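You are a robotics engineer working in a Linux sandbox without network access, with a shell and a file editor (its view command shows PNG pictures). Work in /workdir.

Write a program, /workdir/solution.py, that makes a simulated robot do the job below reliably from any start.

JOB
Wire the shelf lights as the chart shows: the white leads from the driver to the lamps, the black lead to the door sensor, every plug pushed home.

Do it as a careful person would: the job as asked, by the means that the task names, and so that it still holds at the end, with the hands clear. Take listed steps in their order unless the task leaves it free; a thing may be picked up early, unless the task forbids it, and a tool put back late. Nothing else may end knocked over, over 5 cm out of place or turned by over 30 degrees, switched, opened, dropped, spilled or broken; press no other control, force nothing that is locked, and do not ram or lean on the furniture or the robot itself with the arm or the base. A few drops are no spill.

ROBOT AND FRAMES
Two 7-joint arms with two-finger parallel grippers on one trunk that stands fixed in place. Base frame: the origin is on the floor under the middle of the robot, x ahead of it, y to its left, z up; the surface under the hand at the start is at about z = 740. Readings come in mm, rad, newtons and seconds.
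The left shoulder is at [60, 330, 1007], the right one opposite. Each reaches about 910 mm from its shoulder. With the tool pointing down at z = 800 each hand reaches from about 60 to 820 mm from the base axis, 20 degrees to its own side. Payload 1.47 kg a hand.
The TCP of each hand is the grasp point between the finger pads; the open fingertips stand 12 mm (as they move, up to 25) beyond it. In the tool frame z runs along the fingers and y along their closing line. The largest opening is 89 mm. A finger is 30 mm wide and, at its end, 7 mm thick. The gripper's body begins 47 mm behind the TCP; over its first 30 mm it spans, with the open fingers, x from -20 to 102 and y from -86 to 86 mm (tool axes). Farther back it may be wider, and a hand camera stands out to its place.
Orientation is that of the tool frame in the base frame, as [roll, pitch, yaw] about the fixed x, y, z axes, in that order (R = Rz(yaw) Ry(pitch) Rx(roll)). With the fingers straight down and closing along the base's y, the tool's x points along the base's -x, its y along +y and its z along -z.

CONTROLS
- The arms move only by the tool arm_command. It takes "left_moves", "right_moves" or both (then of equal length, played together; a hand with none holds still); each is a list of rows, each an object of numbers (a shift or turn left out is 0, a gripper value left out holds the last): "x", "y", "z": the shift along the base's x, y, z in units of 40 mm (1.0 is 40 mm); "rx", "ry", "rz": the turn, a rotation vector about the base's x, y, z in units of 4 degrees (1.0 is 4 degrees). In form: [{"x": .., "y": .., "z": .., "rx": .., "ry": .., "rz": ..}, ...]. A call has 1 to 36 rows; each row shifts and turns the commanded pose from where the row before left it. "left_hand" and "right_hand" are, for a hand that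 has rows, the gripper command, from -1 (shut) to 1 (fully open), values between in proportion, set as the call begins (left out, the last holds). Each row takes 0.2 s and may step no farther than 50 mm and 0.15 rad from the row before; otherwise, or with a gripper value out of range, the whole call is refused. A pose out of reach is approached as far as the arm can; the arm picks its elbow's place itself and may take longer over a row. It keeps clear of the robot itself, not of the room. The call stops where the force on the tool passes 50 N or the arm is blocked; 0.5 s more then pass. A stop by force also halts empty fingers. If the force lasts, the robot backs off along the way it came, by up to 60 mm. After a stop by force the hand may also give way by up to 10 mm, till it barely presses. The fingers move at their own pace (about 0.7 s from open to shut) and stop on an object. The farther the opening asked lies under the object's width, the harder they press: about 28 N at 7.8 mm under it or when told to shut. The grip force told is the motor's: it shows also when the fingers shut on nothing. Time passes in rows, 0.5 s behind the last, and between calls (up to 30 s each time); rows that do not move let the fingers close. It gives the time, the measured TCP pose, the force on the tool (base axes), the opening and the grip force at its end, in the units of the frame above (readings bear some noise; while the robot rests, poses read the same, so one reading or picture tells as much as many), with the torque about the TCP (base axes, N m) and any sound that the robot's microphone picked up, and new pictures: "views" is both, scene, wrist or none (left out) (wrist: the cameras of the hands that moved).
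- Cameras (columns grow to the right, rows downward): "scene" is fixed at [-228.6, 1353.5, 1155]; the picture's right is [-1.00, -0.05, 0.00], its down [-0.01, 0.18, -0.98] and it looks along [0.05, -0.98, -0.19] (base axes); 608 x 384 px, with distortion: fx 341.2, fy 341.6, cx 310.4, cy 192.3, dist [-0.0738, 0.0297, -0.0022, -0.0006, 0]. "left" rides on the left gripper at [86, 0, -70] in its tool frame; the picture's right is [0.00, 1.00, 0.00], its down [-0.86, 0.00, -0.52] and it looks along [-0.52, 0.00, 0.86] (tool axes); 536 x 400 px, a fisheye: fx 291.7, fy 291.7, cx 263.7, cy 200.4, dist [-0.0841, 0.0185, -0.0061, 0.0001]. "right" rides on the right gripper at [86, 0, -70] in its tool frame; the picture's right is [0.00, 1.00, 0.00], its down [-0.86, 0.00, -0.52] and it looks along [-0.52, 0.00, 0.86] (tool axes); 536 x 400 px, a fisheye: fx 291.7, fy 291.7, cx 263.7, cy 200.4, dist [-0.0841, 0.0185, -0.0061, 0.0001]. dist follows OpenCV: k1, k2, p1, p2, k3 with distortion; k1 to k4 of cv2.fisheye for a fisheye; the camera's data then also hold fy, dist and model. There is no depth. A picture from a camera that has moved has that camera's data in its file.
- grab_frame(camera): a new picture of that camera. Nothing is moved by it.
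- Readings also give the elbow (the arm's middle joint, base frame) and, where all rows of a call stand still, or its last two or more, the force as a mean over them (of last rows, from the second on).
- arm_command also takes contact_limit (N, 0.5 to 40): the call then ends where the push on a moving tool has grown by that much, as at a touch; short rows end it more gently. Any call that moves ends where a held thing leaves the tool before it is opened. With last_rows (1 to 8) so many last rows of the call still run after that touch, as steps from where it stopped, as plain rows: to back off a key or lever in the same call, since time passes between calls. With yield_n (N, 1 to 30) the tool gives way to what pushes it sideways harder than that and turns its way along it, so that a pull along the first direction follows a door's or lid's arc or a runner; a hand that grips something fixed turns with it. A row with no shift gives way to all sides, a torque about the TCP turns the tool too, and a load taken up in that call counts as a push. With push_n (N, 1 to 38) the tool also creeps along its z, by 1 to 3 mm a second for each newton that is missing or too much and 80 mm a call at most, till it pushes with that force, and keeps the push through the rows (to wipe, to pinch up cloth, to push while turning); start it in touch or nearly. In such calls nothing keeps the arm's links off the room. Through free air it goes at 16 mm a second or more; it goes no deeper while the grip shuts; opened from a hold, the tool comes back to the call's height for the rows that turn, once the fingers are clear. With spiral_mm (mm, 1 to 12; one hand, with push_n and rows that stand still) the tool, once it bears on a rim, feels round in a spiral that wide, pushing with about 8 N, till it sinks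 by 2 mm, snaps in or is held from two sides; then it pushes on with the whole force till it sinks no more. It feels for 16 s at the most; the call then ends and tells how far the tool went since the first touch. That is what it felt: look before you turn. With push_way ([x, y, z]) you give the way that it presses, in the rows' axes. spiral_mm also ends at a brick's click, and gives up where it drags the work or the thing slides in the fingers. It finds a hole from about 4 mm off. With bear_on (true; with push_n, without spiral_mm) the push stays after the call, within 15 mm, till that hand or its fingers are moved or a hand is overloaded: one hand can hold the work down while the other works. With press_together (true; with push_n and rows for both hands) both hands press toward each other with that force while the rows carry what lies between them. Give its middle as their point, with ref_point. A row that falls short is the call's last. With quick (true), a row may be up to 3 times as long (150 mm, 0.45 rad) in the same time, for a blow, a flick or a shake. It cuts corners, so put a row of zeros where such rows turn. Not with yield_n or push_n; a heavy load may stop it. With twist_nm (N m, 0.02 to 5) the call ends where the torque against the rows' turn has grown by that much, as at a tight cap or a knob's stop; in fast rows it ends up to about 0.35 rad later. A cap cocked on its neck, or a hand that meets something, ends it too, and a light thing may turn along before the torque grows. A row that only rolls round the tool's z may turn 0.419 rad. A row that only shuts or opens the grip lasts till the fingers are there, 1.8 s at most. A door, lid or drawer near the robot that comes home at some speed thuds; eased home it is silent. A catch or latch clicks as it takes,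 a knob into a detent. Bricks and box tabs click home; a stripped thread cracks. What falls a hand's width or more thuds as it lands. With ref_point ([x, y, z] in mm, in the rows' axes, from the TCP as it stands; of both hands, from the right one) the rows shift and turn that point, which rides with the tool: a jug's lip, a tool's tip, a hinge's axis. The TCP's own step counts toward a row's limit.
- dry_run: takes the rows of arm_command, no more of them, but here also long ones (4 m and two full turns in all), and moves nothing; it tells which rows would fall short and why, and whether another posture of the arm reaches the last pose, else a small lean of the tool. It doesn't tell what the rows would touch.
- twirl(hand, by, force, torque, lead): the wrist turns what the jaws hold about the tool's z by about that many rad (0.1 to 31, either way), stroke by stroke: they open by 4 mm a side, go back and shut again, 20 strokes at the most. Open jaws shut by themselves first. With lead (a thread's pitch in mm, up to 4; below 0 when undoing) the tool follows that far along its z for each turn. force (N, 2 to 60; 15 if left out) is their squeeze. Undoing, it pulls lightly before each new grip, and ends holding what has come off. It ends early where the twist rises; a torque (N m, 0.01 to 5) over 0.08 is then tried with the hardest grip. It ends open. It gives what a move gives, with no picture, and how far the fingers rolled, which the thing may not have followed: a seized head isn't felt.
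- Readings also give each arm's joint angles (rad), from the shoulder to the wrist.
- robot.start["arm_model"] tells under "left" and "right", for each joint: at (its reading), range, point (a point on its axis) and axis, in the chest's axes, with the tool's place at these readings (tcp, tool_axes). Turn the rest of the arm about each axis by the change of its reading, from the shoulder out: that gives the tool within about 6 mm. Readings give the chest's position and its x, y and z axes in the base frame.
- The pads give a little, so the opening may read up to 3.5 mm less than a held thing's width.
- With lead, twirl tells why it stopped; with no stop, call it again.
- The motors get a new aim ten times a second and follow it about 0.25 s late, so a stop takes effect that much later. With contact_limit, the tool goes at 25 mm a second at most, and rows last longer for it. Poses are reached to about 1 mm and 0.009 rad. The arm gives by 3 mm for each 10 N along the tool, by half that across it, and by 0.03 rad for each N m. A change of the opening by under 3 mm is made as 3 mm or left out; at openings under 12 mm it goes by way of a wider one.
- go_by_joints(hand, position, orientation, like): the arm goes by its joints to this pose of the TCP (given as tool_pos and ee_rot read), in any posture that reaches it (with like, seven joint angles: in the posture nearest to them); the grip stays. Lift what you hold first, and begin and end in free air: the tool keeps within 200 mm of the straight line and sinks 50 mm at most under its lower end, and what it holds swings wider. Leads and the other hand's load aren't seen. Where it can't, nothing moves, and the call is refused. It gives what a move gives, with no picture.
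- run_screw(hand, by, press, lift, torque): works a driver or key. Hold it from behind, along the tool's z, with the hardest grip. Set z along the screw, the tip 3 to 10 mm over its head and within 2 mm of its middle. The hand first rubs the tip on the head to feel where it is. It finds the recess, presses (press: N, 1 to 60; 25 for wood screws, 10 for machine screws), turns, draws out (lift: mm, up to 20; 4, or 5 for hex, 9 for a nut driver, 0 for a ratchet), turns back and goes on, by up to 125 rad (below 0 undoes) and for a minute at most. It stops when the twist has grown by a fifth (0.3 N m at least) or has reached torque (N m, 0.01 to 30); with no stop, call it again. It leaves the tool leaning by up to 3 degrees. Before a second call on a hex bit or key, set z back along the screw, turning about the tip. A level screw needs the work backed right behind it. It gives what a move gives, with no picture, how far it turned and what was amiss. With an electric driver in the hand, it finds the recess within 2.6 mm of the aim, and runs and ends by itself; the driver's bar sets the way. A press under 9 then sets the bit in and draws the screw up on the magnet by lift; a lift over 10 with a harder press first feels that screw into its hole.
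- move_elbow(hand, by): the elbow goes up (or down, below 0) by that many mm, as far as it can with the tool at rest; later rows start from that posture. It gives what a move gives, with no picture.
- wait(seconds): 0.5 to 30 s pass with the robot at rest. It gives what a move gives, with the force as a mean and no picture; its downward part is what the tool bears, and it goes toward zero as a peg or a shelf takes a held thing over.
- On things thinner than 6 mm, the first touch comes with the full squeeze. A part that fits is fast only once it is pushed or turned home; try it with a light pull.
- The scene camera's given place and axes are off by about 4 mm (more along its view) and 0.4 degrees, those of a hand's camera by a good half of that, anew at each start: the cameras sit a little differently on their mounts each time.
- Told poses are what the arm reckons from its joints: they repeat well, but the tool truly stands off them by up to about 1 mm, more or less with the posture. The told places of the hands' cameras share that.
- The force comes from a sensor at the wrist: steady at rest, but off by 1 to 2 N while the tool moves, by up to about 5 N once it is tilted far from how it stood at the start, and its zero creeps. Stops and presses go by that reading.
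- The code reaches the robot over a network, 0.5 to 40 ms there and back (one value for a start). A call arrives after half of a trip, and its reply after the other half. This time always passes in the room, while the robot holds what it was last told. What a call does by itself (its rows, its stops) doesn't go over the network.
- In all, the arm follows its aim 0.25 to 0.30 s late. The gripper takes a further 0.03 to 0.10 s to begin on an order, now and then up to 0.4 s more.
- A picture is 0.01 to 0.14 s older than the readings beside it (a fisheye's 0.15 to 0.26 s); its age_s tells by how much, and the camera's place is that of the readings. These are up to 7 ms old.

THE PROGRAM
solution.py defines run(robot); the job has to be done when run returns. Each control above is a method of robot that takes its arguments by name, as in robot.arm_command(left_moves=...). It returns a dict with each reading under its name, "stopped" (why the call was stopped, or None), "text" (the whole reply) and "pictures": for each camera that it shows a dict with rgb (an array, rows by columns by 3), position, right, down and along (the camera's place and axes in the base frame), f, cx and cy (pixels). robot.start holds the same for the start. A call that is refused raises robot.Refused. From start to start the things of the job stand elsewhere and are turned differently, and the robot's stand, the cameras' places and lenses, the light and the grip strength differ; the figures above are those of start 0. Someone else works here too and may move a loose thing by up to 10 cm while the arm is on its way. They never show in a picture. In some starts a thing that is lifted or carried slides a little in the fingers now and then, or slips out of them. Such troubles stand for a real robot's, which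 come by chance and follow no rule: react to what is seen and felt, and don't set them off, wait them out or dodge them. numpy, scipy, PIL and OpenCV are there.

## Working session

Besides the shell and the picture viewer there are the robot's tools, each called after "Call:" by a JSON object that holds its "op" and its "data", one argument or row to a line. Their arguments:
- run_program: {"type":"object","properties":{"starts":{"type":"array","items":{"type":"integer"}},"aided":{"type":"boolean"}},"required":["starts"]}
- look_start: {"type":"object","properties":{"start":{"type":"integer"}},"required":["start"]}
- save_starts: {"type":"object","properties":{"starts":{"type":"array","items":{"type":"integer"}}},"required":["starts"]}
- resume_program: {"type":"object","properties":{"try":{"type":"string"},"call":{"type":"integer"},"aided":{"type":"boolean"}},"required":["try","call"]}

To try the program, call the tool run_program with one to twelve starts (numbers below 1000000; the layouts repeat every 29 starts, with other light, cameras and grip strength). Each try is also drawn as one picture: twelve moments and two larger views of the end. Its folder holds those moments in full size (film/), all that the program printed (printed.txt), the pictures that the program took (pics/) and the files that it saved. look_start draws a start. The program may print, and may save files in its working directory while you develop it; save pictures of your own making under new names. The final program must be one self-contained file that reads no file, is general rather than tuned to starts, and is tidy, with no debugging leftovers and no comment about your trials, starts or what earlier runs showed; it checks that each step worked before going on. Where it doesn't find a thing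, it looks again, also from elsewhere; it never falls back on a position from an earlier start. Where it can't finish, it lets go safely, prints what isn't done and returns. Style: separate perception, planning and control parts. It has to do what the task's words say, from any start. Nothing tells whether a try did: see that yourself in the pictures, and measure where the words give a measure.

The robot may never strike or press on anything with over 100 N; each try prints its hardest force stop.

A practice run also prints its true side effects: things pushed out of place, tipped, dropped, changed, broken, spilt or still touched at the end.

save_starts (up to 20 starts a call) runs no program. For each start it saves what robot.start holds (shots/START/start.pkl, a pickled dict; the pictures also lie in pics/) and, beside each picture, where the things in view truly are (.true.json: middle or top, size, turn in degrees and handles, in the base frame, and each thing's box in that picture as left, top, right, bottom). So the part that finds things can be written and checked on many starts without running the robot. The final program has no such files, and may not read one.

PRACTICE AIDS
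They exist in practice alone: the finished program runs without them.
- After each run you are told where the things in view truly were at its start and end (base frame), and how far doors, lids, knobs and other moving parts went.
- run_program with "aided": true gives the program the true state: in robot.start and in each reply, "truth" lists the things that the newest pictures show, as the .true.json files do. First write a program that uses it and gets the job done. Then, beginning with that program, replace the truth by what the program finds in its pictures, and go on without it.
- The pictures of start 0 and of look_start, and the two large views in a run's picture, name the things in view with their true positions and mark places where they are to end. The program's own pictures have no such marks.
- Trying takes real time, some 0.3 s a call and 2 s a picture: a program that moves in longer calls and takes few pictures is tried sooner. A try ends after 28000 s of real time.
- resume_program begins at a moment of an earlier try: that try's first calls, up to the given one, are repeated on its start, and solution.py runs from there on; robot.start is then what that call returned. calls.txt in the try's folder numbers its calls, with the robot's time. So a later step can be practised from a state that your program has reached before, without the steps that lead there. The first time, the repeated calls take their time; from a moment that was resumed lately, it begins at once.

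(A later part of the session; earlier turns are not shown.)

```bash
cd /workdir && cat src/p3_types.py src/p4_leads.py
```

```text
# =============================================================================
# Perception: the leads
# =============================================================================

@dataclass
class Plug:
    front: np.ndarray           # middle of the body's front face
    heading: float
    socket: str = None          # the socket that its pin is in
    pitch: float = 0.0          # nose up

    @classmethod
    def about(cls, grip, heading, pitch=0.0):
        return cls(grip + GRIP_BACK * direction(heading, pitch), wrap(heading), pitch=pitch)

    @classmethod
    def lying(cls, grip, heading, pitch=0.0):
        """A plug on the table: flat, or tipped back over its body's rear edge."""
        height = PLUG_RADIUS + (BODY_LENGTH - GRIP_BACK) * np.sin(pitch)
        return cls.about(at_z(grip, TABLE_Z + height), heading, pitch)

    def back(self, distance):
        return self.front - distance * direction(self.heading, self.pitch)

    @property
    def grip(self):
        return self.back(GRIP_BACK)

    @property
    def tail(self):
        return self.back(BODY_LENGTH + RELIEF_LENGTH)

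    @property
    def perched(self):
        """Whether it rests on a raised cord, where its place is too unsure to aim it at a socket."""
        return self.socket is None and (self.grip[2] > TABLE_Z + 13 or not -0.2 < self.pitch < 0.4)


@dataclass(eq=False)
class Lead:
    colour: str
    plugs: list
    cord: np.ndarray            # evenly spaced points from the first plug's tail to the second's
    seen: bool = True           # or only foreseen
    doubt: float = 0.0          # over 1 where the pictures don't show it plainly

    def cord_from(self, end):
        return self.cord[::-1] if end else self.cord

    def bows_left(self, end):
        """Whether the cord bows from this end to the left, as from the right end of a U."""
        x, y, _ = np.diff(self.cord_from(end)[::3], axis=0).T
        return wrap(np.diff(np.arctan2(y, x))).sum() < 0

    def plug_spheres(self, end):
        """Rows (x, y, z, radius) that fill a plug."""
        plug = self.plugs[end]
        body = [(*plug.back(d), PLUG_RADIUS) for d in (3, 10, 17, 23)]
        return np.array(body + [(*plug.back(d), 3.0) for d in (2 - PIN_LENGTH[self.colour], -4, 30, 35)])

    def spheres_beyond(self, end, first):
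        """Rows that fill the lead from a cord point, counted from one end, on to the other end."""
        return np.vstack([np.insert(self.cord_from(end)[first:], 3, CORD_RADIUS, 1), self.plug_spheres(1 - end)])

    def spheres(self):
        return np.vstack([self.plug_spheres(0), self.spheres_beyond(0, 0)])


def colour_maps(view, points, step):
    """Per grid point: how much it stands out as white and as black (0 to 1), and if wood is round it."""
    rgb, inside = view.warp(points)
    rgb = blur(rgb, 0.6 / step).clip(0, 255)
    ground = cv2.medianBlur(rgb.astype(np.uint8), int(22 / step) * 2 + 1) + np.float32(5)
    wood = inside & (ground[..., 0] > 1.12 * ground[..., 2])
    usual_red, _, usual_blue = np.median(ground[wood], 0) if wood.any() else (255, 255, 255)
    wood &= ground[..., 0] > 0.4 * usual_red
    red, _, blue = np.moveaxis((rgb + 5) / ground, -1, 0)
    lighter = (rgb[..., 2] + 5) / np.maximum(ground[..., 2], 0.85 * usual_blue) - 1.08
    greyer = np.log(blue / red) + 0.6 * np.maximum(1 - red, 0) - 0.08
    glare = cv2.dilate(np.clip((rgb[..., 2] / usual_blue - 1.25) / 0.25, 0, 1), np.ones((int(3 / step),) * 2))
    window = np.ones((int(9 / step),) * 2)
    maps = {colour: np.clip(contrast / np.maximum(least, 0.9 * cv2.dilate(blur(contrast, 1 / step), window)), 0, 1)
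            for colour, contrast, least in (("white", lighter, 0.45), ("black", greyer * wood * (1 - glare), 0.24))}
    return maps, inside, wood


def find_mount_turns(left, right, board):
    """The cameras' turns (tool axes) that make their views of the flat-lying leads agree."""
    points = grid(board.point(20, 180, CORD_RADIUS + 2), -board.inward, -board.leftward, 220, 360)
    first, second = (colour_maps(view, points, 1.0)[0]["white"].astype(np.float32) for view in (left, right))
    _, match, _, (column, row) = cv2.minMaxLoc(cv2.matchTemplate(second, first[10:-10, 10:-10], cv2.TM_CCOEFF_NORMED))
    apart = (points[row, column] - points[10, 10]) * (match > 0.6)
    return [np.cross(-UP, share * apart) / (view.tcp[2] - TABLE_Z) @ view.tool_axes
            for view, share in ((left, 0.5), (right, -0.5))]


class Space:
    """How white and how black the space before the board looks, as several views agree on it."""
    ROWS, COLUMNS, LEVELS, LEVEL_STEP = 400, 1200, 14, 4.0

    def __init__(self, views, board):
        self.board = board
        self.origin = board.point(-15, self.COLUMNS / 2, CORD_RADIUS)
        self.steps = np.array([-board.inward, -board.leftward, self.LEVEL_STEP * UP])
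        points = grid(self.origin, self.steps[0], self.steps[1], self.ROWS, self.COLUMNS)
        total = np.zeros((self.LEVELS, self.ROWS, self.COLUMNS, 3), np.float32)
        self.bench = np.zeros((self.ROWS, self.COLUMNS), bool)
        for view in views:
            maps, inside, wood = colour_maps(view, points, 1.0)
            self.bench |= wood
            sharpness = (300 / np.linalg.norm(points - view.position, axis=-1)) ** 3
            weight = sharpness * (inside & ~view.behind_fingers(points))
            layers = np.dstack([np.log(maps["white"] + 0.1) * weight,
                                np.log(maps["black"] + 0.1) * weight, weight]).astype(np.float32)
            row, column, height = self.cell(view.position)
            for level in range(self.LEVELS):
                scale = 1 - level / height
                shrink = np.array([[scale, 0, column * (1 - scale)], [0, scale, row * (1 - scale)]])
                total[level] += cv2.warpAffine(layers, shrink, (self.COLUMNS, self.ROWS))
        agreed = np.exp((total[..., :2] + 0.01 * np.log(0.3)) / (total[..., 2:] + 0.01)) - 0.1
        self.looks = {"white": agreed[..., 0].copy(), "black": agreed[..., 1].copy()}

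    def cell(self, points):
        """(row, column, level) of points."""
        return (points - self.origin) @ np.linalg.inv(self.steps)

    def sample(self, colour, points):
        row, column, level = np.moveaxis(self.cell(points), -1, 0)
        return ndimage.map_coordinates(self.looks[colour], [level, row, column], order=1, mode="nearest")


@functools.cache
def plug_pattern():
    """Places (ahead of the body's front, aside) with weights: plus on a plug, minus round it."""
    patches = [((-25.5, -0.5), (0.5, 2.5), 0.2), ((-48, -27), (0.5, 1.5), 0.3),
               ((-25.5, -21.5), (4.5, 5.5), 0.3), ((-20.5, -5.5), (3.5, 5.5), 0.3), ((-4.5, -0.5), (3.5, 5.5), 0.2),
               ((-25.5, -0.5), (7.5, 10.5), -0.6), ((0.5, 4.5), (3.5, 5.5), -0.2), ((-30.5, -26.5), (4.5, 6.5), -0.3),
               ((17, 26), (0.5, 2.5), -0.15)]
    pattern = []
    for (rear, front), (inner, outer), weight in patches:
        places = list(itertools.product(np.arange(rear, front + 0.1), np.arange(inner, outer + 0.1), (-1, 1)))
        pattern += [(ahead, sign * aside, weight / len(places)) for ahead, aside, sign in places]
    return np.array(pattern).T


def pattern_on(plug):
    """The pattern's points laid on a plug, and their weights."""
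    ahead, aside, weights = plug_pattern()
    return plug.back(-ahead[:, None]) + aside[:, None] * direction(plug.heading + np.pi / 2), weights


def fit_plug(sample, guess, level=True):
    """The plug near a guess that best fits what sample(points) tells, and how well.

    A level fit keeps the guess's height and pitch.
    """
    def plug(change):
        x, y, turn, z, tip = np.append(change, [0, 0])[:5]
        return Plug.about(guess.grip + [x, y, z], guess.heading + turn / 20, guess.pitch + tip / 20)

    def misfit(change):
        points, weights = pattern_on(plug(change))
        return -sample(points) @ weights

    size = 3 if level else 5
    fit = minimize(misfit, np.zeros(size), method="Nelder-Mead",
                   options={"initial_simplex": 1.5 * np.eye(size + 1, size, -1), "xatol": 0.05})
    return plug(fit.x), -fit.fun


def loose_plugs(space, colour):
    """What looks like plugs lying on the table or on cords: (plug, likeness), the likeliest first."""
    headings, levels = np.radians(np.arange(-180, 180, 10)), (1, 4, 7)
    looks = [cv2.resize(space.looks[colour][level], None, fx=0.5, fy=0.5, interpolation=cv2.INTER_AREA)
             for level in levels]
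    scores = []
    for heading in headings:
        points, weights = pattern_on(Plug.about(space.origin, heading))
        rows, columns, _ = np.rint(space.cell(points) / 2).astype(int).T + 24
        kernel = np.zeros((49, 49), np.float32)
        np.add.at(kernel, (rows, columns), weights)
        scores.append([cv2.filter2D(look, -1, kernel, borderType=cv2.BORDER_CONSTANT) for look in looks])
    score, turn = np.max(scores, 0) * space.bench[::2, ::2], np.argmax(scores, 0)
    score[:, :int(space.cell(space.board.point(8, 0))[0] / 2)] = 0
    sample, found = functools.partial(space.sample, colour), []
    for k, row, column in np.argwhere((score > 0.33) & (score == ndimage.maximum_filter(score, (1, 5, 5)))):
        grip = space.origin + [2 * row + 0.5, 2 * column + 0.5, levels[k]] @ space.steps
        if k == 0 or space.board.before(grip) > 45:
            plug, likeness = fit_plug(sample, Plug.about(grip, headings[turn[k, row, column]]))
            found.append((plug, likeness - 0.12 * (k > 0)))
    distinct = []
    for plug, likeness in sorted(found, key=lambda f: -f[1]):
        covered = [other.back(d) for other, _ in distinct for d in range(0, 45, 11)]
        if all(np.linalg.norm((plug.back(BODY_LENGTH / 2) - place)[:2]) > 10 for place in covered):
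            distinct.append((plug, likeness))
    return [(fit_plug(sample, plug, level=False)[0], likeness) for plug, likeness in distinct[:8]]


def find_plug_near(view, guess, colour):
    """The plug that a close view shows about where one is expected, and how plainly."""
    step, corner = 0.5, guess.grip - [60, 60, 0]
    looks = colour_maps(view, grid(corner, (step, 0, 0), (0, step, 0), 241, 241), step)[0][colour]

    def sample(points):
        return ndimage.map_coordinates(looks, (view.at_height(points, corner[2]) - corner).T[:2] / step, order=1)

    guesses = [Plug.about(guess.grip + d * direction(guess.heading), guess.heading, guess.pitch) for d in (-4, 0, 4)]
    return max((fit_plug(sample, near) for near in guesses), key=lambda fit: fit[1])


def socket_filling(space, name, colour):
    """How much it looks as if a plug of this colour stood out of a socket, from 0 to 1."""
    board = space.board
    points = grid(board.sockets[name] - 21 * board.inward - 2 * board.leftward, -board.inward, board.leftward, 20, 5)
    return space.sample(colour, points).mean()


def bend_cost(turn):
    """Cords bow gently; a kink is rare."""
    return 2.5 * np.log1p((turn / 0.42) ** 2)


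def most_promising(states, costs):
    """Which of the ways (x, y, z, heading) to follow on: cheap ones, but not all alike."""
    def kinds(chosen, sizes):
        return np.floor(states[chosen] / sizes).astype(int) @ 1024 ** np.arange(4)

    chosen = np.argsort(costs)[:20 * TRACE_WIDTH]
    chosen = chosen[np.sort(np.unique(kinds(chosen, (2, 2, 4, 0.15)), return_index=True)[1])]
    groups = kinds(chosen, (12, 12, 24, 0.6))
    order = np.argsort(groups, kind="stable")
    rank = np.arange(len(order)) - np.searchsorted(groups[order], groups[order])
    return chosen[order][np.argsort(costs[chosen[order]] + 0.3 * rank)[:TRACE_WIDTH]]


def cord_halves(space, colour, plug):
    """Ways the cord may run from a plug to its middle: (paths, last headings, costs)."""
    turns = np.array([0.0, 0.07, 0.15, 0.25, 0.4, 0.7, 1.3])
    turns, climbs = (a.ravel() for a in np.meshgrid(np.append(turns, -turns[1:]), [0, -1.5, 1.5, -3.5, 3.5]))
    shape_cost = bend_cost(turns) + 0.05 * np.abs(climbs)
    stride = CORD_LENGTH / 2 / TRACE_STEPS
    level = np.sqrt(stride ** 2 - climbs ** 2)
    looks, limits = space.looks[colour], np.array(space.looks[colour].shape)[[1, 2, 0]] - 1
    floor = TABLE_Z + CORD_RADIUS
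    paths = plug.tail + np.arange(-2, 3)[:, None, None] * direction(plug.heading + np.pi / 2)
    headings, costs = np.full(len(paths), plug.heading + np.pi), np.zeros(len(paths))
    for count in range(TRACE_STEPS):
        aims = headings[:, None] + turns
        steps = np.stack(np.broadcast_arrays(level * np.cos(aims), level * np.sin(aims), climbs), -1)
        ends = paths[:, -1, None] + steps
        likely_top = floor + 2 + (plug.tail[2] - floor) * np.exp(-(count * stride / (1.6 * DROOP_LENGTH)) ** 2)
        totals = (costs[:, None] + shape_cost + 0.02 * np.maximum(ends[..., 2] - likely_top, 0)
                  + 2 * np.maximum(floor - 1 - ends[..., 2], 0))
        cells = np.rint(space.cell(np.stack([ends - steps / 2, ends]))).astype(int).clip(0, limits)
        missing = (1 - looks[cells[..., 2], cells[..., 0], cells[..., 1]]).sum(0)
        ends, aims, totals = ends.reshape(-1, 3), aims.ravel(), (totals + missing).ravel()
        kept = most_promising(np.column_stack([ends, wrap(aims)]), totals + 4 * missing.ravel())
        paths = np.concatenate([paths[kept // len(turns)], ends[kept, None]], 1)
        headings, costs = aims[kept], totals[kept]
    return paths, headings, costs


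def join_halves(first, second):
    """The best whole cord out of the ways from two plugs, and its cost."""
    (paths_a, headings_a, costs_a), (paths_b, headings_b, costs_b) = first, second
    gap = paths_b[None, :, -1] - paths_a[:, None, -1]
    along = gap[..., 0] * np.cos(headings_a)[:, None] + gap[..., 1] * np.sin(headings_a)[:, None]
    aside = np.sqrt(np.maximum((gap ** 2).sum(-1) - along ** 2, 0))
    turn = wrap(headings_a[:, None] + np.pi - headings_b)
    costs = costs_a[:, None] + costs_b + 0.4 * np.maximum(np.abs(along) - 5, 0) + 0.4 * aside + bend_cost(turn)
    a, b = np.unravel_index(costs.argmin(), costs.shape)
    return np.vstack([paths_a[a], paths_b[b, ::-1]]), costs[a, b]


def pairings(items, count):
    """All ways to take so many pairs out of the items."""
    if count == 0:
        yield []
        return
    for first, second in itertools.combinations(range(len(items)), 2):
        for rest in pairings(items[first + 1:second] + items[second + 1:], count - 1):
            yield [(items[first], items[second])] + rest


def novelty(plugs, earlier):
    """A cost for a pair of plugs that lies unlike any lead that was there before."""
    if not earlier:
        return 6 * abs(wrap(plugs[0].heading - plugs[1].heading))
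    return min(sum(0.12 * min(np.linalg.norm(plug.grip - old.grip), 60) for plug, old in zip(pair, lead.plugs))
               for lead in earlier for pair in (plugs, plugs[::-1]))


def find_leads(space, colour, count, earlier):
    """The leads of a colour, or None if they can't all be made out."""
    board = space.board
    seated = [(Plug(place, board.heading, name), min(2.0, 5 * socket_filling(space, name, colour)))
              for name, place in board.sockets.items() if colour_for(name) == colour]
    found = sorted((f for f in seated + loose_plugs(space, colour) if f[1] > 0.42), key=lambda f: -f[1])[:2 * count + 2]
    halves = [cord_halves(space, colour, plug) for plug, _ in found]
    leads, costs = {}, {}
    for a, b in itertools.combinations(range(len(found)), 2):
        plugs = [found[a][0], found[b][0]]
        cord, cost = join_halves(halves[a], halves[b])
        doubt = max(cost / 45 * (count > 1), 0.5 / min(found[a][1], found[b][1]))
        leads[a, b] = Lead(colour, plugs, cord, doubt=doubt)
        costs[a, b] = min(cost, 90) + novelty(plugs, earlier) - 150 * (found[a][1] + found[b][1])
    best = min(pairings(list(range(len(found))), count), key=lambda pairs: sum(map(costs.get, pairs)), default=None)
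    return best and [leads[pair] for pair in best]
```

```bash
cd /workdir && cat src/p2_board.py src/p5_plan.py
```

```text
# =============================================================================
# Perception: lettering, the strip with its sockets, the chart
# =============================================================================

def letter_shape(ink):
    """Ink cropped to its bounds and brought to one size, and its width over its height."""
    blobs, _ = ndimage.label(ink > 0.5)
    sizes = np.bincount(blobs.ravel())[1:]
    rows, columns = np.nonzero(np.append(False, sizes > min(0.35 * sizes.max(), 0.1 * sizes.sum() + 60))[blobs])
    ink = ink[rows.min():rows.max() + 1, columns.min():columns.max() + 1].astype(np.float32)
    shape = blur(cv2.resize(ink, (32, 24), interpolation=cv2.INTER_AREA), 1.3)
    shape -= shape.mean()
    return shape / (np.linalg.norm(shape) + 1e-9), ink.shape[1] / ink.shape[0]


def likeness(ink, word):
    """How well the ink (0 to 1 per pixel) reads as this word; 1 at best."""
    if (ink > 0.5).sum() < 10:
        return 0.0
    page = np.zeros((120, 80 * len(word) + 40), np.uint8)
    cv2.putText(page, word, (20, 90), cv2.FONT_HERSHEY_SIMPLEX, 3.0, 1, 13)
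    if word == "1":
        cv2.line(page, (35, 90), (70, 90), 1, 13)
    (seen, seen_aspect), (drawn, drawn_aspect) = letter_shape(ink), letter_shape(page)
    return float((seen * drawn).sum() - 0.5 * abs(np.log(seen_aspect / drawn_aspect)))


def ink_of(patch):
    """What stands out from a plain patch, dark or light, scaled from 0 to 1."""
    contrast = np.abs(patch - np.median(patch[[0, 1, 2, -3, -2, -1]]))
    return np.clip(contrast / (np.percentile(contrast, 97) + 1e-6), 0, 1)


@dataclass
class Board:
    """The strip that carries the driver, the lamps and the sensor."""
    middle: np.ndarray          # on the table, under the middle of the sockets' face
    heading: float              # the way the plugs go in
    sockets: dict = field(default_factory=dict)

    @property
    def inward(self):
        return direction(self.heading)

    @property
    def leftward(self):
        return direction(self.heading + np.pi / 2)

    def point(self, before, left, rise=0.0):
        return self.middle - before * self.inward + left * self.leftward + rise * UP

    def before(self, point):
        return (self.middle - point) @ self.inward

    def left_of(self, point):
        return (point - self.middle) @ self.leftward


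def find_strip(views):
    """The teal strip, roughly, by its front edge; None if it does not show."""
    points = grid((300, -800, TABLE_Z), (2, 0, 0), (0, 2, 0), 230, 800)
    teal = np.zeros(points.shape[:2], bool)
    for view in views:
        rgb, inside = view.warp(points)
        red, green, blue = np.moveaxis(blur(rgb, 1), -1, 0)
        teal |= inside & (np.minimum(green, blue) - red > 0.15 * green + 5)
    teal = ndimage.binary_opening(teal, np.ones((3, 7)))
    x, y, _ = points[teal.argmax(0), np.arange(teal.shape[1])][teal.any(0)].T
    if len(x) < 250:
        return None

    def off_line(slope):
        return np.abs(x - slope * y - np.median(x - slope * y))

    slope = max(np.arange(-0.4, 0.4, 0.005), key=lambda s: (off_line(s) < 4).sum())
    on_edge, near_edge = off_line(slope) < 4, off_line(slope) < 25
    if on_edge.sum() < 150:
        return None
    slope, offset = np.polyfit(y[on_edge], x[on_edge], 1)
    middle = (y[near_edge].min() + y[near_edge].max()) / 2
    return Board(np.array([offset + slope * middle, middle, TABLE_Z]), -np.arctan(slope))


def socket_sightings(view, board):
    """The sockets in a view from the front: (position, likeness of its label to each name)."""
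    step = 0.25
    corner = board.point(0, board.left_of(view.position) + 215, SOCKET_RISE + 36)
    points = grid(corner, -step * UP, -step * board.leftward, 224, 1720)
    grey = view.warp(points)[0].mean(2)
    radius = np.hypot(*np.mgrid[-24:25, -24:25]) * step
    looks = (radius > 3.1, radius > 2.1, (radius > 2.0) & (radius < 3.0))
    match = np.max([cv2.matchTemplate(grey, blur(look.astype(np.float32), 2), cv2.TM_CCOEFF_NORMED)
                    for look in looks], 0)
    match = np.pad(match, 24)
    match[:104], match[:, :100], match[:, -100:] = 0, 0, 0
    sightings = []
    for row, column in np.argwhere((match > 0.6) & (match == ndimage.maximum_filter(match, 201))):
        middle = row - int(LABEL_RISE / step)
        label = ink_of(grey[middle - 28:middle + 29, column - 90:column + 91]
                       - grey[middle + 30:middle + 42, column - 90:column + 91].mean(0))
        position = view.at_height(points[row, column], TABLE_Z + SOCKET_RISE - HOLE_SAG)
        sightings.append((position, {name: likeness(label, name) for name in PORTS + LOADS}))
    return sightings


def find_sockets(views, strip):
    """The board with all its named sockets, or None if one of them does not show."""
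    seen = {name: [] for name in PORTS + LOADS}
    for view in views:
        for position, reading in socket_sightings(view, strip):
            name = max(reading, key=reading.get)
            if reading[name] > 0.3 and abs(strip.before(position)) < 15:
                aside = (position - view.position) @ strip.leftward
                seen[name].append((position, reading[name] / (1 + (aside / 80) ** 2) ** 2))
    if not all(seen.values()):
        return None
    places = {}
    for name, sightings in seen.items():
        best = max(sightings, key=lambda s: s[1])[0]
        positions, weights = zip(*(s for s in sightings if np.linalg.norm(s[0] - best) < 8))
        places[name] = np.average(positions, 0, weights)
    x, y, _ = np.array(list(places.values())).T
    slope, offset = np.polyfit(y, x, 1)
    if np.abs(x - slope * y - offset).max() > 5 or np.diff(np.sort(y)).min() < 30:
        return None
    middle = (y.min() + y.max()) / 2
    board = Board(np.array([offset + slope * middle, middle, TABLE_Z]), -np.arctan(slope))
    board.sockets = {name: board.point(0, board.left_of(p), SOCKET_RISE) for name, p in places.items()}
    return board


def chart_layout(scale):
    """The chart's two columns of four grey boxes: their image, and each box's window in it."""
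    boxes = [(left, top, left + width, top + 0.73) for left, width in ((0.2, 1.46), (5.74, 2.23))
             for top in np.arange(4) + 0.25]
    windows = [np.s_[top:bottom, left:right]
               for left, top, right, bottom in np.rint(np.multiply(boxes, scale)).astype(int)]
    image = np.zeros((round(4.25 * scale), round(8.15 * scale)), np.float32)
    for window in windows:
        image[window] = 1
    return image, windows


def chart_boxes(view, board):
    """The ink in each box of the leaning chart, column by column; None if no chart shows."""
    slope_up = board.inward * np.cos(0.95) + UP * np.sin(0.95)
    corner = board.point(-245, board.left_of(view.position) + 480, 133) + 170 * slope_up
    grey = view.warp(grid(corner, -2 * slope_up, -2 * board.leftward, 210, 480))[0].mean(2).clip(1, None)
    paper = cv2.morphologyEx(blur(grey, 1), cv2.MORPH_CLOSE, np.ones((29, 29), np.uint8))
    shaded = np.clip(np.log(paper / grey), 0.05, 0.35)
    layout, _ = chart_layout(27)
    tries = []
    for turn, scale in itertools.product(range(-9, 10, 3), (0.88, 0.94, 1.0, 1.06, 1.12)):
        to_picture = np.vstack([cv2.getRotationMatrix2D((240, 105), turn, scale), [0, 0, 1]])
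        upright = cv2.warpPerspective(shaded, to_picture, shaded.shape[::-1], flags=cv2.WARP_INVERSE_MAP)
        _, match, _, (x, y) = cv2.minMaxLoc(cv2.matchTemplate(upright, layout, cv2.TM_CCOEFF_NORMED))
        tries.append((match, to_picture @ [[1, 0, x], [0, 1, y], [0, 0, 1]]))
    to_picture = max(tries, key=lambda t: t[0])[1].astype(np.float32)
    try:
        _, to_picture[:2] = cv2.findTransformECC(layout, shaded, to_picture[:2].copy(), cv2.MOTION_AFFINE)
        match, to_picture = cv2.findTransformECC(layout, shaded, to_picture, cv2.MOTION_HOMOGRAPHY)
    except cv2.error:
        return None
    if match < 0.7:
        return None
    fine, windows = chart_layout(4 * 27)
    cells = grid((-0.375, -0.375), (0, 0.25), (0.25, 0), *fine.shape)
    column, row = np.moveaxis(cv2.perspectiveTransform(cells, to_picture)[..., None], -2, 0)
    grey = blur(view.warp(corner - 2 * row * slope_up - 2 * column * board.leftward)[0].mean(2), 1)
    insides = [grey[window][12:-12, 7:-7] for window in windows]
    levels = [np.percentile(inside, [2, 75]) for inside in insides]
    return [np.clip((fill - inside) / (fill - dark + 1e-6), 0, 1) for inside, (dark, fill) in zip(insides, levels)]


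def last_letter(ink):
    return ink[:, int(0.775 * ink.shape[1]):]


def read_chart(views, board):
    """{driver port: load} as the chart shows it; None if it can't be read for sure."""
    words = [PORTS] * 4 + [[name[-1] for name in LOADS]] * 4
    scores = []
    for inks in filter(None, (chart_boxes(view, board) for view in views)):
        inks = inks[:4] + [last_letter(ink) for ink in inks[4:]]
        scores.append([[likeness(ink, word) for word in choice] for ink, choice in zip(inks, words)])
    if not scores:
        return None
    columns = []
    for names, score in zip((PORTS, LOADS), np.split(np.mean(scores, 0), 2)):
        totals = sorted((score[range(4), order].sum(), order) for order in itertools.permutations(range(4)))
        (second, _), (best, order) = totals[-2:]
        if best < 1.5 or best - second < 0.25:
            return None
        columns.append([names[k] for k in order])
    return dict(zip(*columns))


# =============================================================================
# Planning
# =============================================================================

@dataclass
class Step:
    """One end of a lead is taken, at its plug or at its cord, and brought somewhere."""
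    lead: Lead
    end: int
    target: Plug                # where that end's plug is to be
    cord_point: int = None      # where the cord is taken, if the plug can't be

    @property
    def plug(self):
        return self.lead.plugs[self.end]

    def hold(self):
        """Where the fingers close, and the heading that they close across."""
        if self.cord_point is None:
            return self.plug.grip, self.plug.heading
        ahead, place, behind = self.lead.cord_from(self.end)[self.cord_point + np.array([-2, 0, 2])]
        return place, np.arctan((ahead - behind)[1] / ((ahead - behind)[0] + 1e-9))

    def way(self):
        """Where the fingers close, and where they open again."""
        place = self.hold()[0]
        return place, place + self.target.grip - self.plug.grip

    def hand(self):
        return min(SIDES, key=lambda side: stretch(side, self.way()))


def stretch(side, points):
    return max(np.linalg.norm(point[:2] - SHOULDER[side]) for point in points)


def hindrance(place, heading, spheres, doubt):
    """The cost of what lies where the fingers come down, its place known to within doubt.

    They may land on a flat cord. A raised one needs more room than a plug does: the
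    knuckles are wider, and a plug lifted under it hooks it.
    """
    offset = spheres[:, :3] - place
    raised = np.clip((spheres[:, 2] - TABLE_Z - 10) / 20, 0, 1)
    along = np.abs(offset @ direction(heading)) - FINGER_WIDTH / 2 - 18 * raised
    across = np.abs(offset @ direction(heading + np.pi / 2)) - PICK_OPENING / 2 - FINGER_THICKNESS - 6 * raised
    gaps = np.hypot(along.clip(0), across.clip(0)) + np.maximum(along, across).clip(None, 0) - spheres[:, 3]
    flat = spheres[:, 2] + spheres[:, 3] < TABLE_Z + 12.5
    return float((np.where(flat, 1.0, BLOCKED) * expit((1 - gaps) / doubt)).max())


def expected_lead(colour, plugs):
    """A lead whose cord bows between these plugs as a springy cord does."""
    t = np.linspace(0, 1, 60)[:, None]
    a, b = (plug.tail for plug in plugs)
    short, long = 0.0, CORD_LENGTH
    for _ in range(8):
        handle = (short + long) / 2
        c, d = (plug.tail - handle * direction(plug.heading) for plug in plugs)
        curve = (1 - t) ** 3 * a + 3 * t * (1 - t) ** 2 * c + 3 * t * t * (1 - t) * d + t ** 3 * b
        run = np.append(0, np.linalg.norm(np.diff(curve, axis=0), axis=1).cumsum())
        short, long = (handle, long) if run[-1] < CORD_LENGTH else (short, handle)
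    marks = np.linspace(0, run[-1], 2 * TRACE_STEPS + 2)
    floor = TABLE_Z + CORD_RADIUS
    sag = np.exp(-(marks / DROOP_LENGTH) ** 2)
    cord = [np.interp(marks, run, curve[:, 0]), np.interp(marks, run, curve[:, 1]),
            floor + (a[2] - floor) * sag + (b[2] - floor) * sag[::-1]]
    return Lead(colour, plugs, np.transpose(cord), seen=False)


def trailing(plug, leader):
    """How a loose plug lies once its lead's other plug has been brought to a new place."""
    away = at_z(plug.grip - leader.grip, 0)
    grip = plug.grip - away * max(0, 1 - FREE_SPAN / (np.linalg.norm(away) + 1e-9))
    x, y, _ = grip - leader.back(300)
    return Plug.lying(grip, plug.heading + 0.35 * wrap(np.arctan2(y, x) - plug.heading))


def outcome(step):
    """What the lead is expected to look like after a step."""
    other = step.lead.plugs[1 - step.end]
    other = other if other.socket else trailing(other, step.target)
    return expected_lead(step.lead.colour, [other, step.target] if step.end else [step.target, other])


class Planner:
    """Finds the order of work that leaves the fingers the most room; white leads come first."""

    def __init__(self, board, wiring, missed=(), detours=0):
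        self.board = board
        self.partner = {**wiring, **{load: port for port, load in wiring.items()}}
        self.missed = missed    # places where the fingers have failed to get a hold
        self.detours = detours  # steps since a plug last went home
        self.finished = {}
        self.plugging = functools.cache(self._plugging)
        self.crowding = functools.cache(self._crowding)
        self.best_order = functools.cache(self._best_order)

    def seated(self, name):
        return Plug(self.board.sockets[name], self.board.heading, name)

    def effort(self, step):
        """The cost of a step, leaving the other leads aside."""
        (place, heading), way = step.hold(), step.way()
        cost = np.linalg.norm(way[1] - way[0]) / 300 + BLOCKED * (stretch(step.hand(), way) > REACH)
        cost += max(0, np.linalg.norm(step.lead.plugs[1 - step.end].grip - step.target.grip) - FREE_SPAN) / 50
        cost += 3 * sum(np.linalg.norm(place - miss) < 12 for miss in self.missed)
        if step.plug.socket:
            return cost
        turn = wrap(heading - self.board.heading)
        room = max(LOOKING_ROOM, FINGER_WIDTH / 2 * abs(np.cos(turn)) + KNUCKLE_SPAN * abs(np.sin(turn)))
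        cost += BLOCKED * (self.board.before(place) < room) + BLOCKED * (abs(turn) > WIDEST_TURN)
        cost += BLOCKED / 2 * (step.plug.perched and step.target.socket is not None)
        own = step.lead.spheres_beyond(step.end, (step.cord_point or 0) + 10)
        return cost + hindrance(place, heading, own, 1.5 if step.lead.seen else 7)

    def crossing(self, step, other_end):
        """The cost of bringing a plug over its lead's other end, which ties a loop."""
        spread = (other_end - step.target.grip) @ self.board.leftward
        return BLOCKED * expit((30 - (spread if step.lead.bows_left(step.end) else -spread)) / 8)

    def _plugging(self, lead, end, name):
        """The step that plugs an end in, its effort, and the lead afterwards."""
        step = Step(lead, end, self.seated(name))
        cost, other = self.effort(step), lead.plugs[1 - end]
        if other.socket:
            names = frozenset((name, other.socket))
            return step, cost, self.finished.get(names) or self.finished.setdefault(names, outcome(step))
        cost += self.crossing(step, other.grip) + self.crossing(step, self.board.sockets[self.partner[name]])
        return step, cost, outcome(step)

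    def _crowding(self, lead, end, other):
        plug = lead.plugs[end]
        return hindrance(plug.grip, plug.heading, other.spheres, 1.5 if lead.seen and other.seen else 7)

    def choices(self, leads):
        taken = {plug.socket for lead in leads for plug in lead.plugs}
        unfinished = [lead for lead in leads if not all(plug.socket for plug in lead.plugs)]
        for lead in [lead for lead in unfinished if lead.colour == "white"] or unfinished:
            for end, plug in enumerate(lead.plugs):
                other = lead.plugs[1 - end].socket
                for name, partner in self.partner.items():
                    fits = partner == other if other else partner not in taken
                    if fits and not plug.socket and name not in taken and colour_for(name) == lead.colour:
                        yield lead, end, name

    def _best_order(self, leads):
        """The cheapest way to plug in all loose ends: its cost, and (cost, lead's number, step) for each."""
        best = (np.inf, [])
        for lead, end, name in self.choices(leads):
            step, cost, after = self.plugging(lead, end, name)
            cost += sum(self.crowding(lead, end, other) for other in leads if other is not lead)
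            if cost < best[0]:
                later, steps = self.best_order(tuple(after if other is lead else other for other in leads))
                if cost + 0.97 * later < best[0]:
                    best = (cost + 0.97 * later, [(cost, leads.index(lead), step)] + steps)
        return best if best[1] else (0.0, [])

    def detour_cost(self, step, leads):
        """The cost of a step that leaves a plug on the table, with all the work after it."""
        others = np.vstack([lead.spheres for lead in leads if lead is not step.lead])
        cost = self.effort(step) + self.crossing(step, step.lead.plugs[1 - step.end].grip)
        if not step.plug.socket:
            cost += hindrance(*step.hold(), others, 1.5)
        cost += hindrance(step.way()[1], step.target.heading, others, 4)
        after = outcome(step)
        return cost + self.best_order(tuple(after if lead is step.lead else lead for lead in leads))[0]

    def moves_aside(self, lead, end):
        """Steps that lay a plug down elsewhere."""
        other = lead.plugs[1 - end]
        for before, aside in itertools.product((65, 110, 160), range(-140, 141, 35)):
            grip = self.board.point(before, self.board.left_of(lead.plugs[end].grip) + aside)
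            if 60 < np.linalg.norm((grip - other.grip)[:2]) < FREE_SPAN or aside == 0:
                yield Step(lead, end, trailing(Plug.lying(grip, self.board.heading), other))

    def drags(self, lead, end, leads):
        """Steps that draw a plug out of a tight place by its cord; the farther, the longer it has been stuck."""
        plug = lead.plugs[end]
        others = np.vstack([other.spheres for other in leads if other is not lead])
        holds = [Step(lead, end, plug, point) for point in range(3, TRACE_STEPS)]
        hold = min(holds, key=lambda step: self.effort(step) + hindrance(*step.hold(), others, 3)
                   + 0.08 * step.cord_point + 0.1 * max(0, step.hold()[0][2] - TABLE_Z - 10))
        x, y, _ = hold.hold()[0] - plug.grip
        for turn, length in itertools.product((-1.2, -0.6, 0, 0.6, 1.2), (45, 80)):
            way = np.arctan2(y, x) + turn
            grip = plug.grip + (length + 25 * min(self.detours, 3)) * direction(way)
            heading = plug.heading + 0.4 * wrap(way + np.pi - plug.heading)
            step = Step(lead, end, Plug.lying(grip, heading), hold.cord_point)
            if all(45 < self.board.before(place) < WORK_DEPTH for place in (step.target.tail, grip, step.way()[1])):
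                yield step

    def best_move_aside(self, lead, end, leads, side=None):
        return min(self.moves_aside(lead, end), key=lambda step: self.detour_cost(step, leads)
                   + BLOCKED * (stretch(side or step.hand(), step.way()) > REACH))

    def misplaced(self, leads):
        """{socket: (lead, end)} of the plugs that can't stay where they are."""
        holder = {plug.socket: (lead, end) for lead in leads for end, plug in enumerate(lead.plugs) if plug.socket}
        return {name: (lead, end) for name, (lead, end) in holder.items()
                if lead.plugs[1 - end].socket not in (None, self.partner[name])
                or holder.get(self.partner[name], (lead,))[0] is not lead}

    def next_step(self, leads, home):
        """What to do now, or None if all is done; home lists the sockets known to be home, oldest first."""
        wrong = self.misplaced(leads)
        if wrong:
            newest = max(wrong, key=lambda name: home.index(name) if name in home else len(home))
            return self.best_move_aside(*wrong[newest], leads)
        cost, order = self.best_order(leads)
        if not order:
            return next((Step(lead, end, plug) for lead in leads for end, plug in enumerate(lead.plugs)
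                         if plug.socket not in home), None)
        options = [(cost, order[0][2])]
        for step_cost, number, step in sorted(order, key=lambda entry: -entry[0])[:2]:
            if step_cost > DETOUR:
                lead = leads[number]
                end = min((0, 1), key=lambda e: np.linalg.norm(lead.plugs[e].grip - step.plug.grip))
                for detour in [*self.moves_aside(lead, end), *self.drags(lead, end, leads)]:
                    extra = DETOUR * (1 + 0.15 * self.detours + (detour.cord_point is not None))
                    options.append((extra + self.detour_cost(detour, leads), detour))
        return min(options, key=lambda option: option[0])[1]
```

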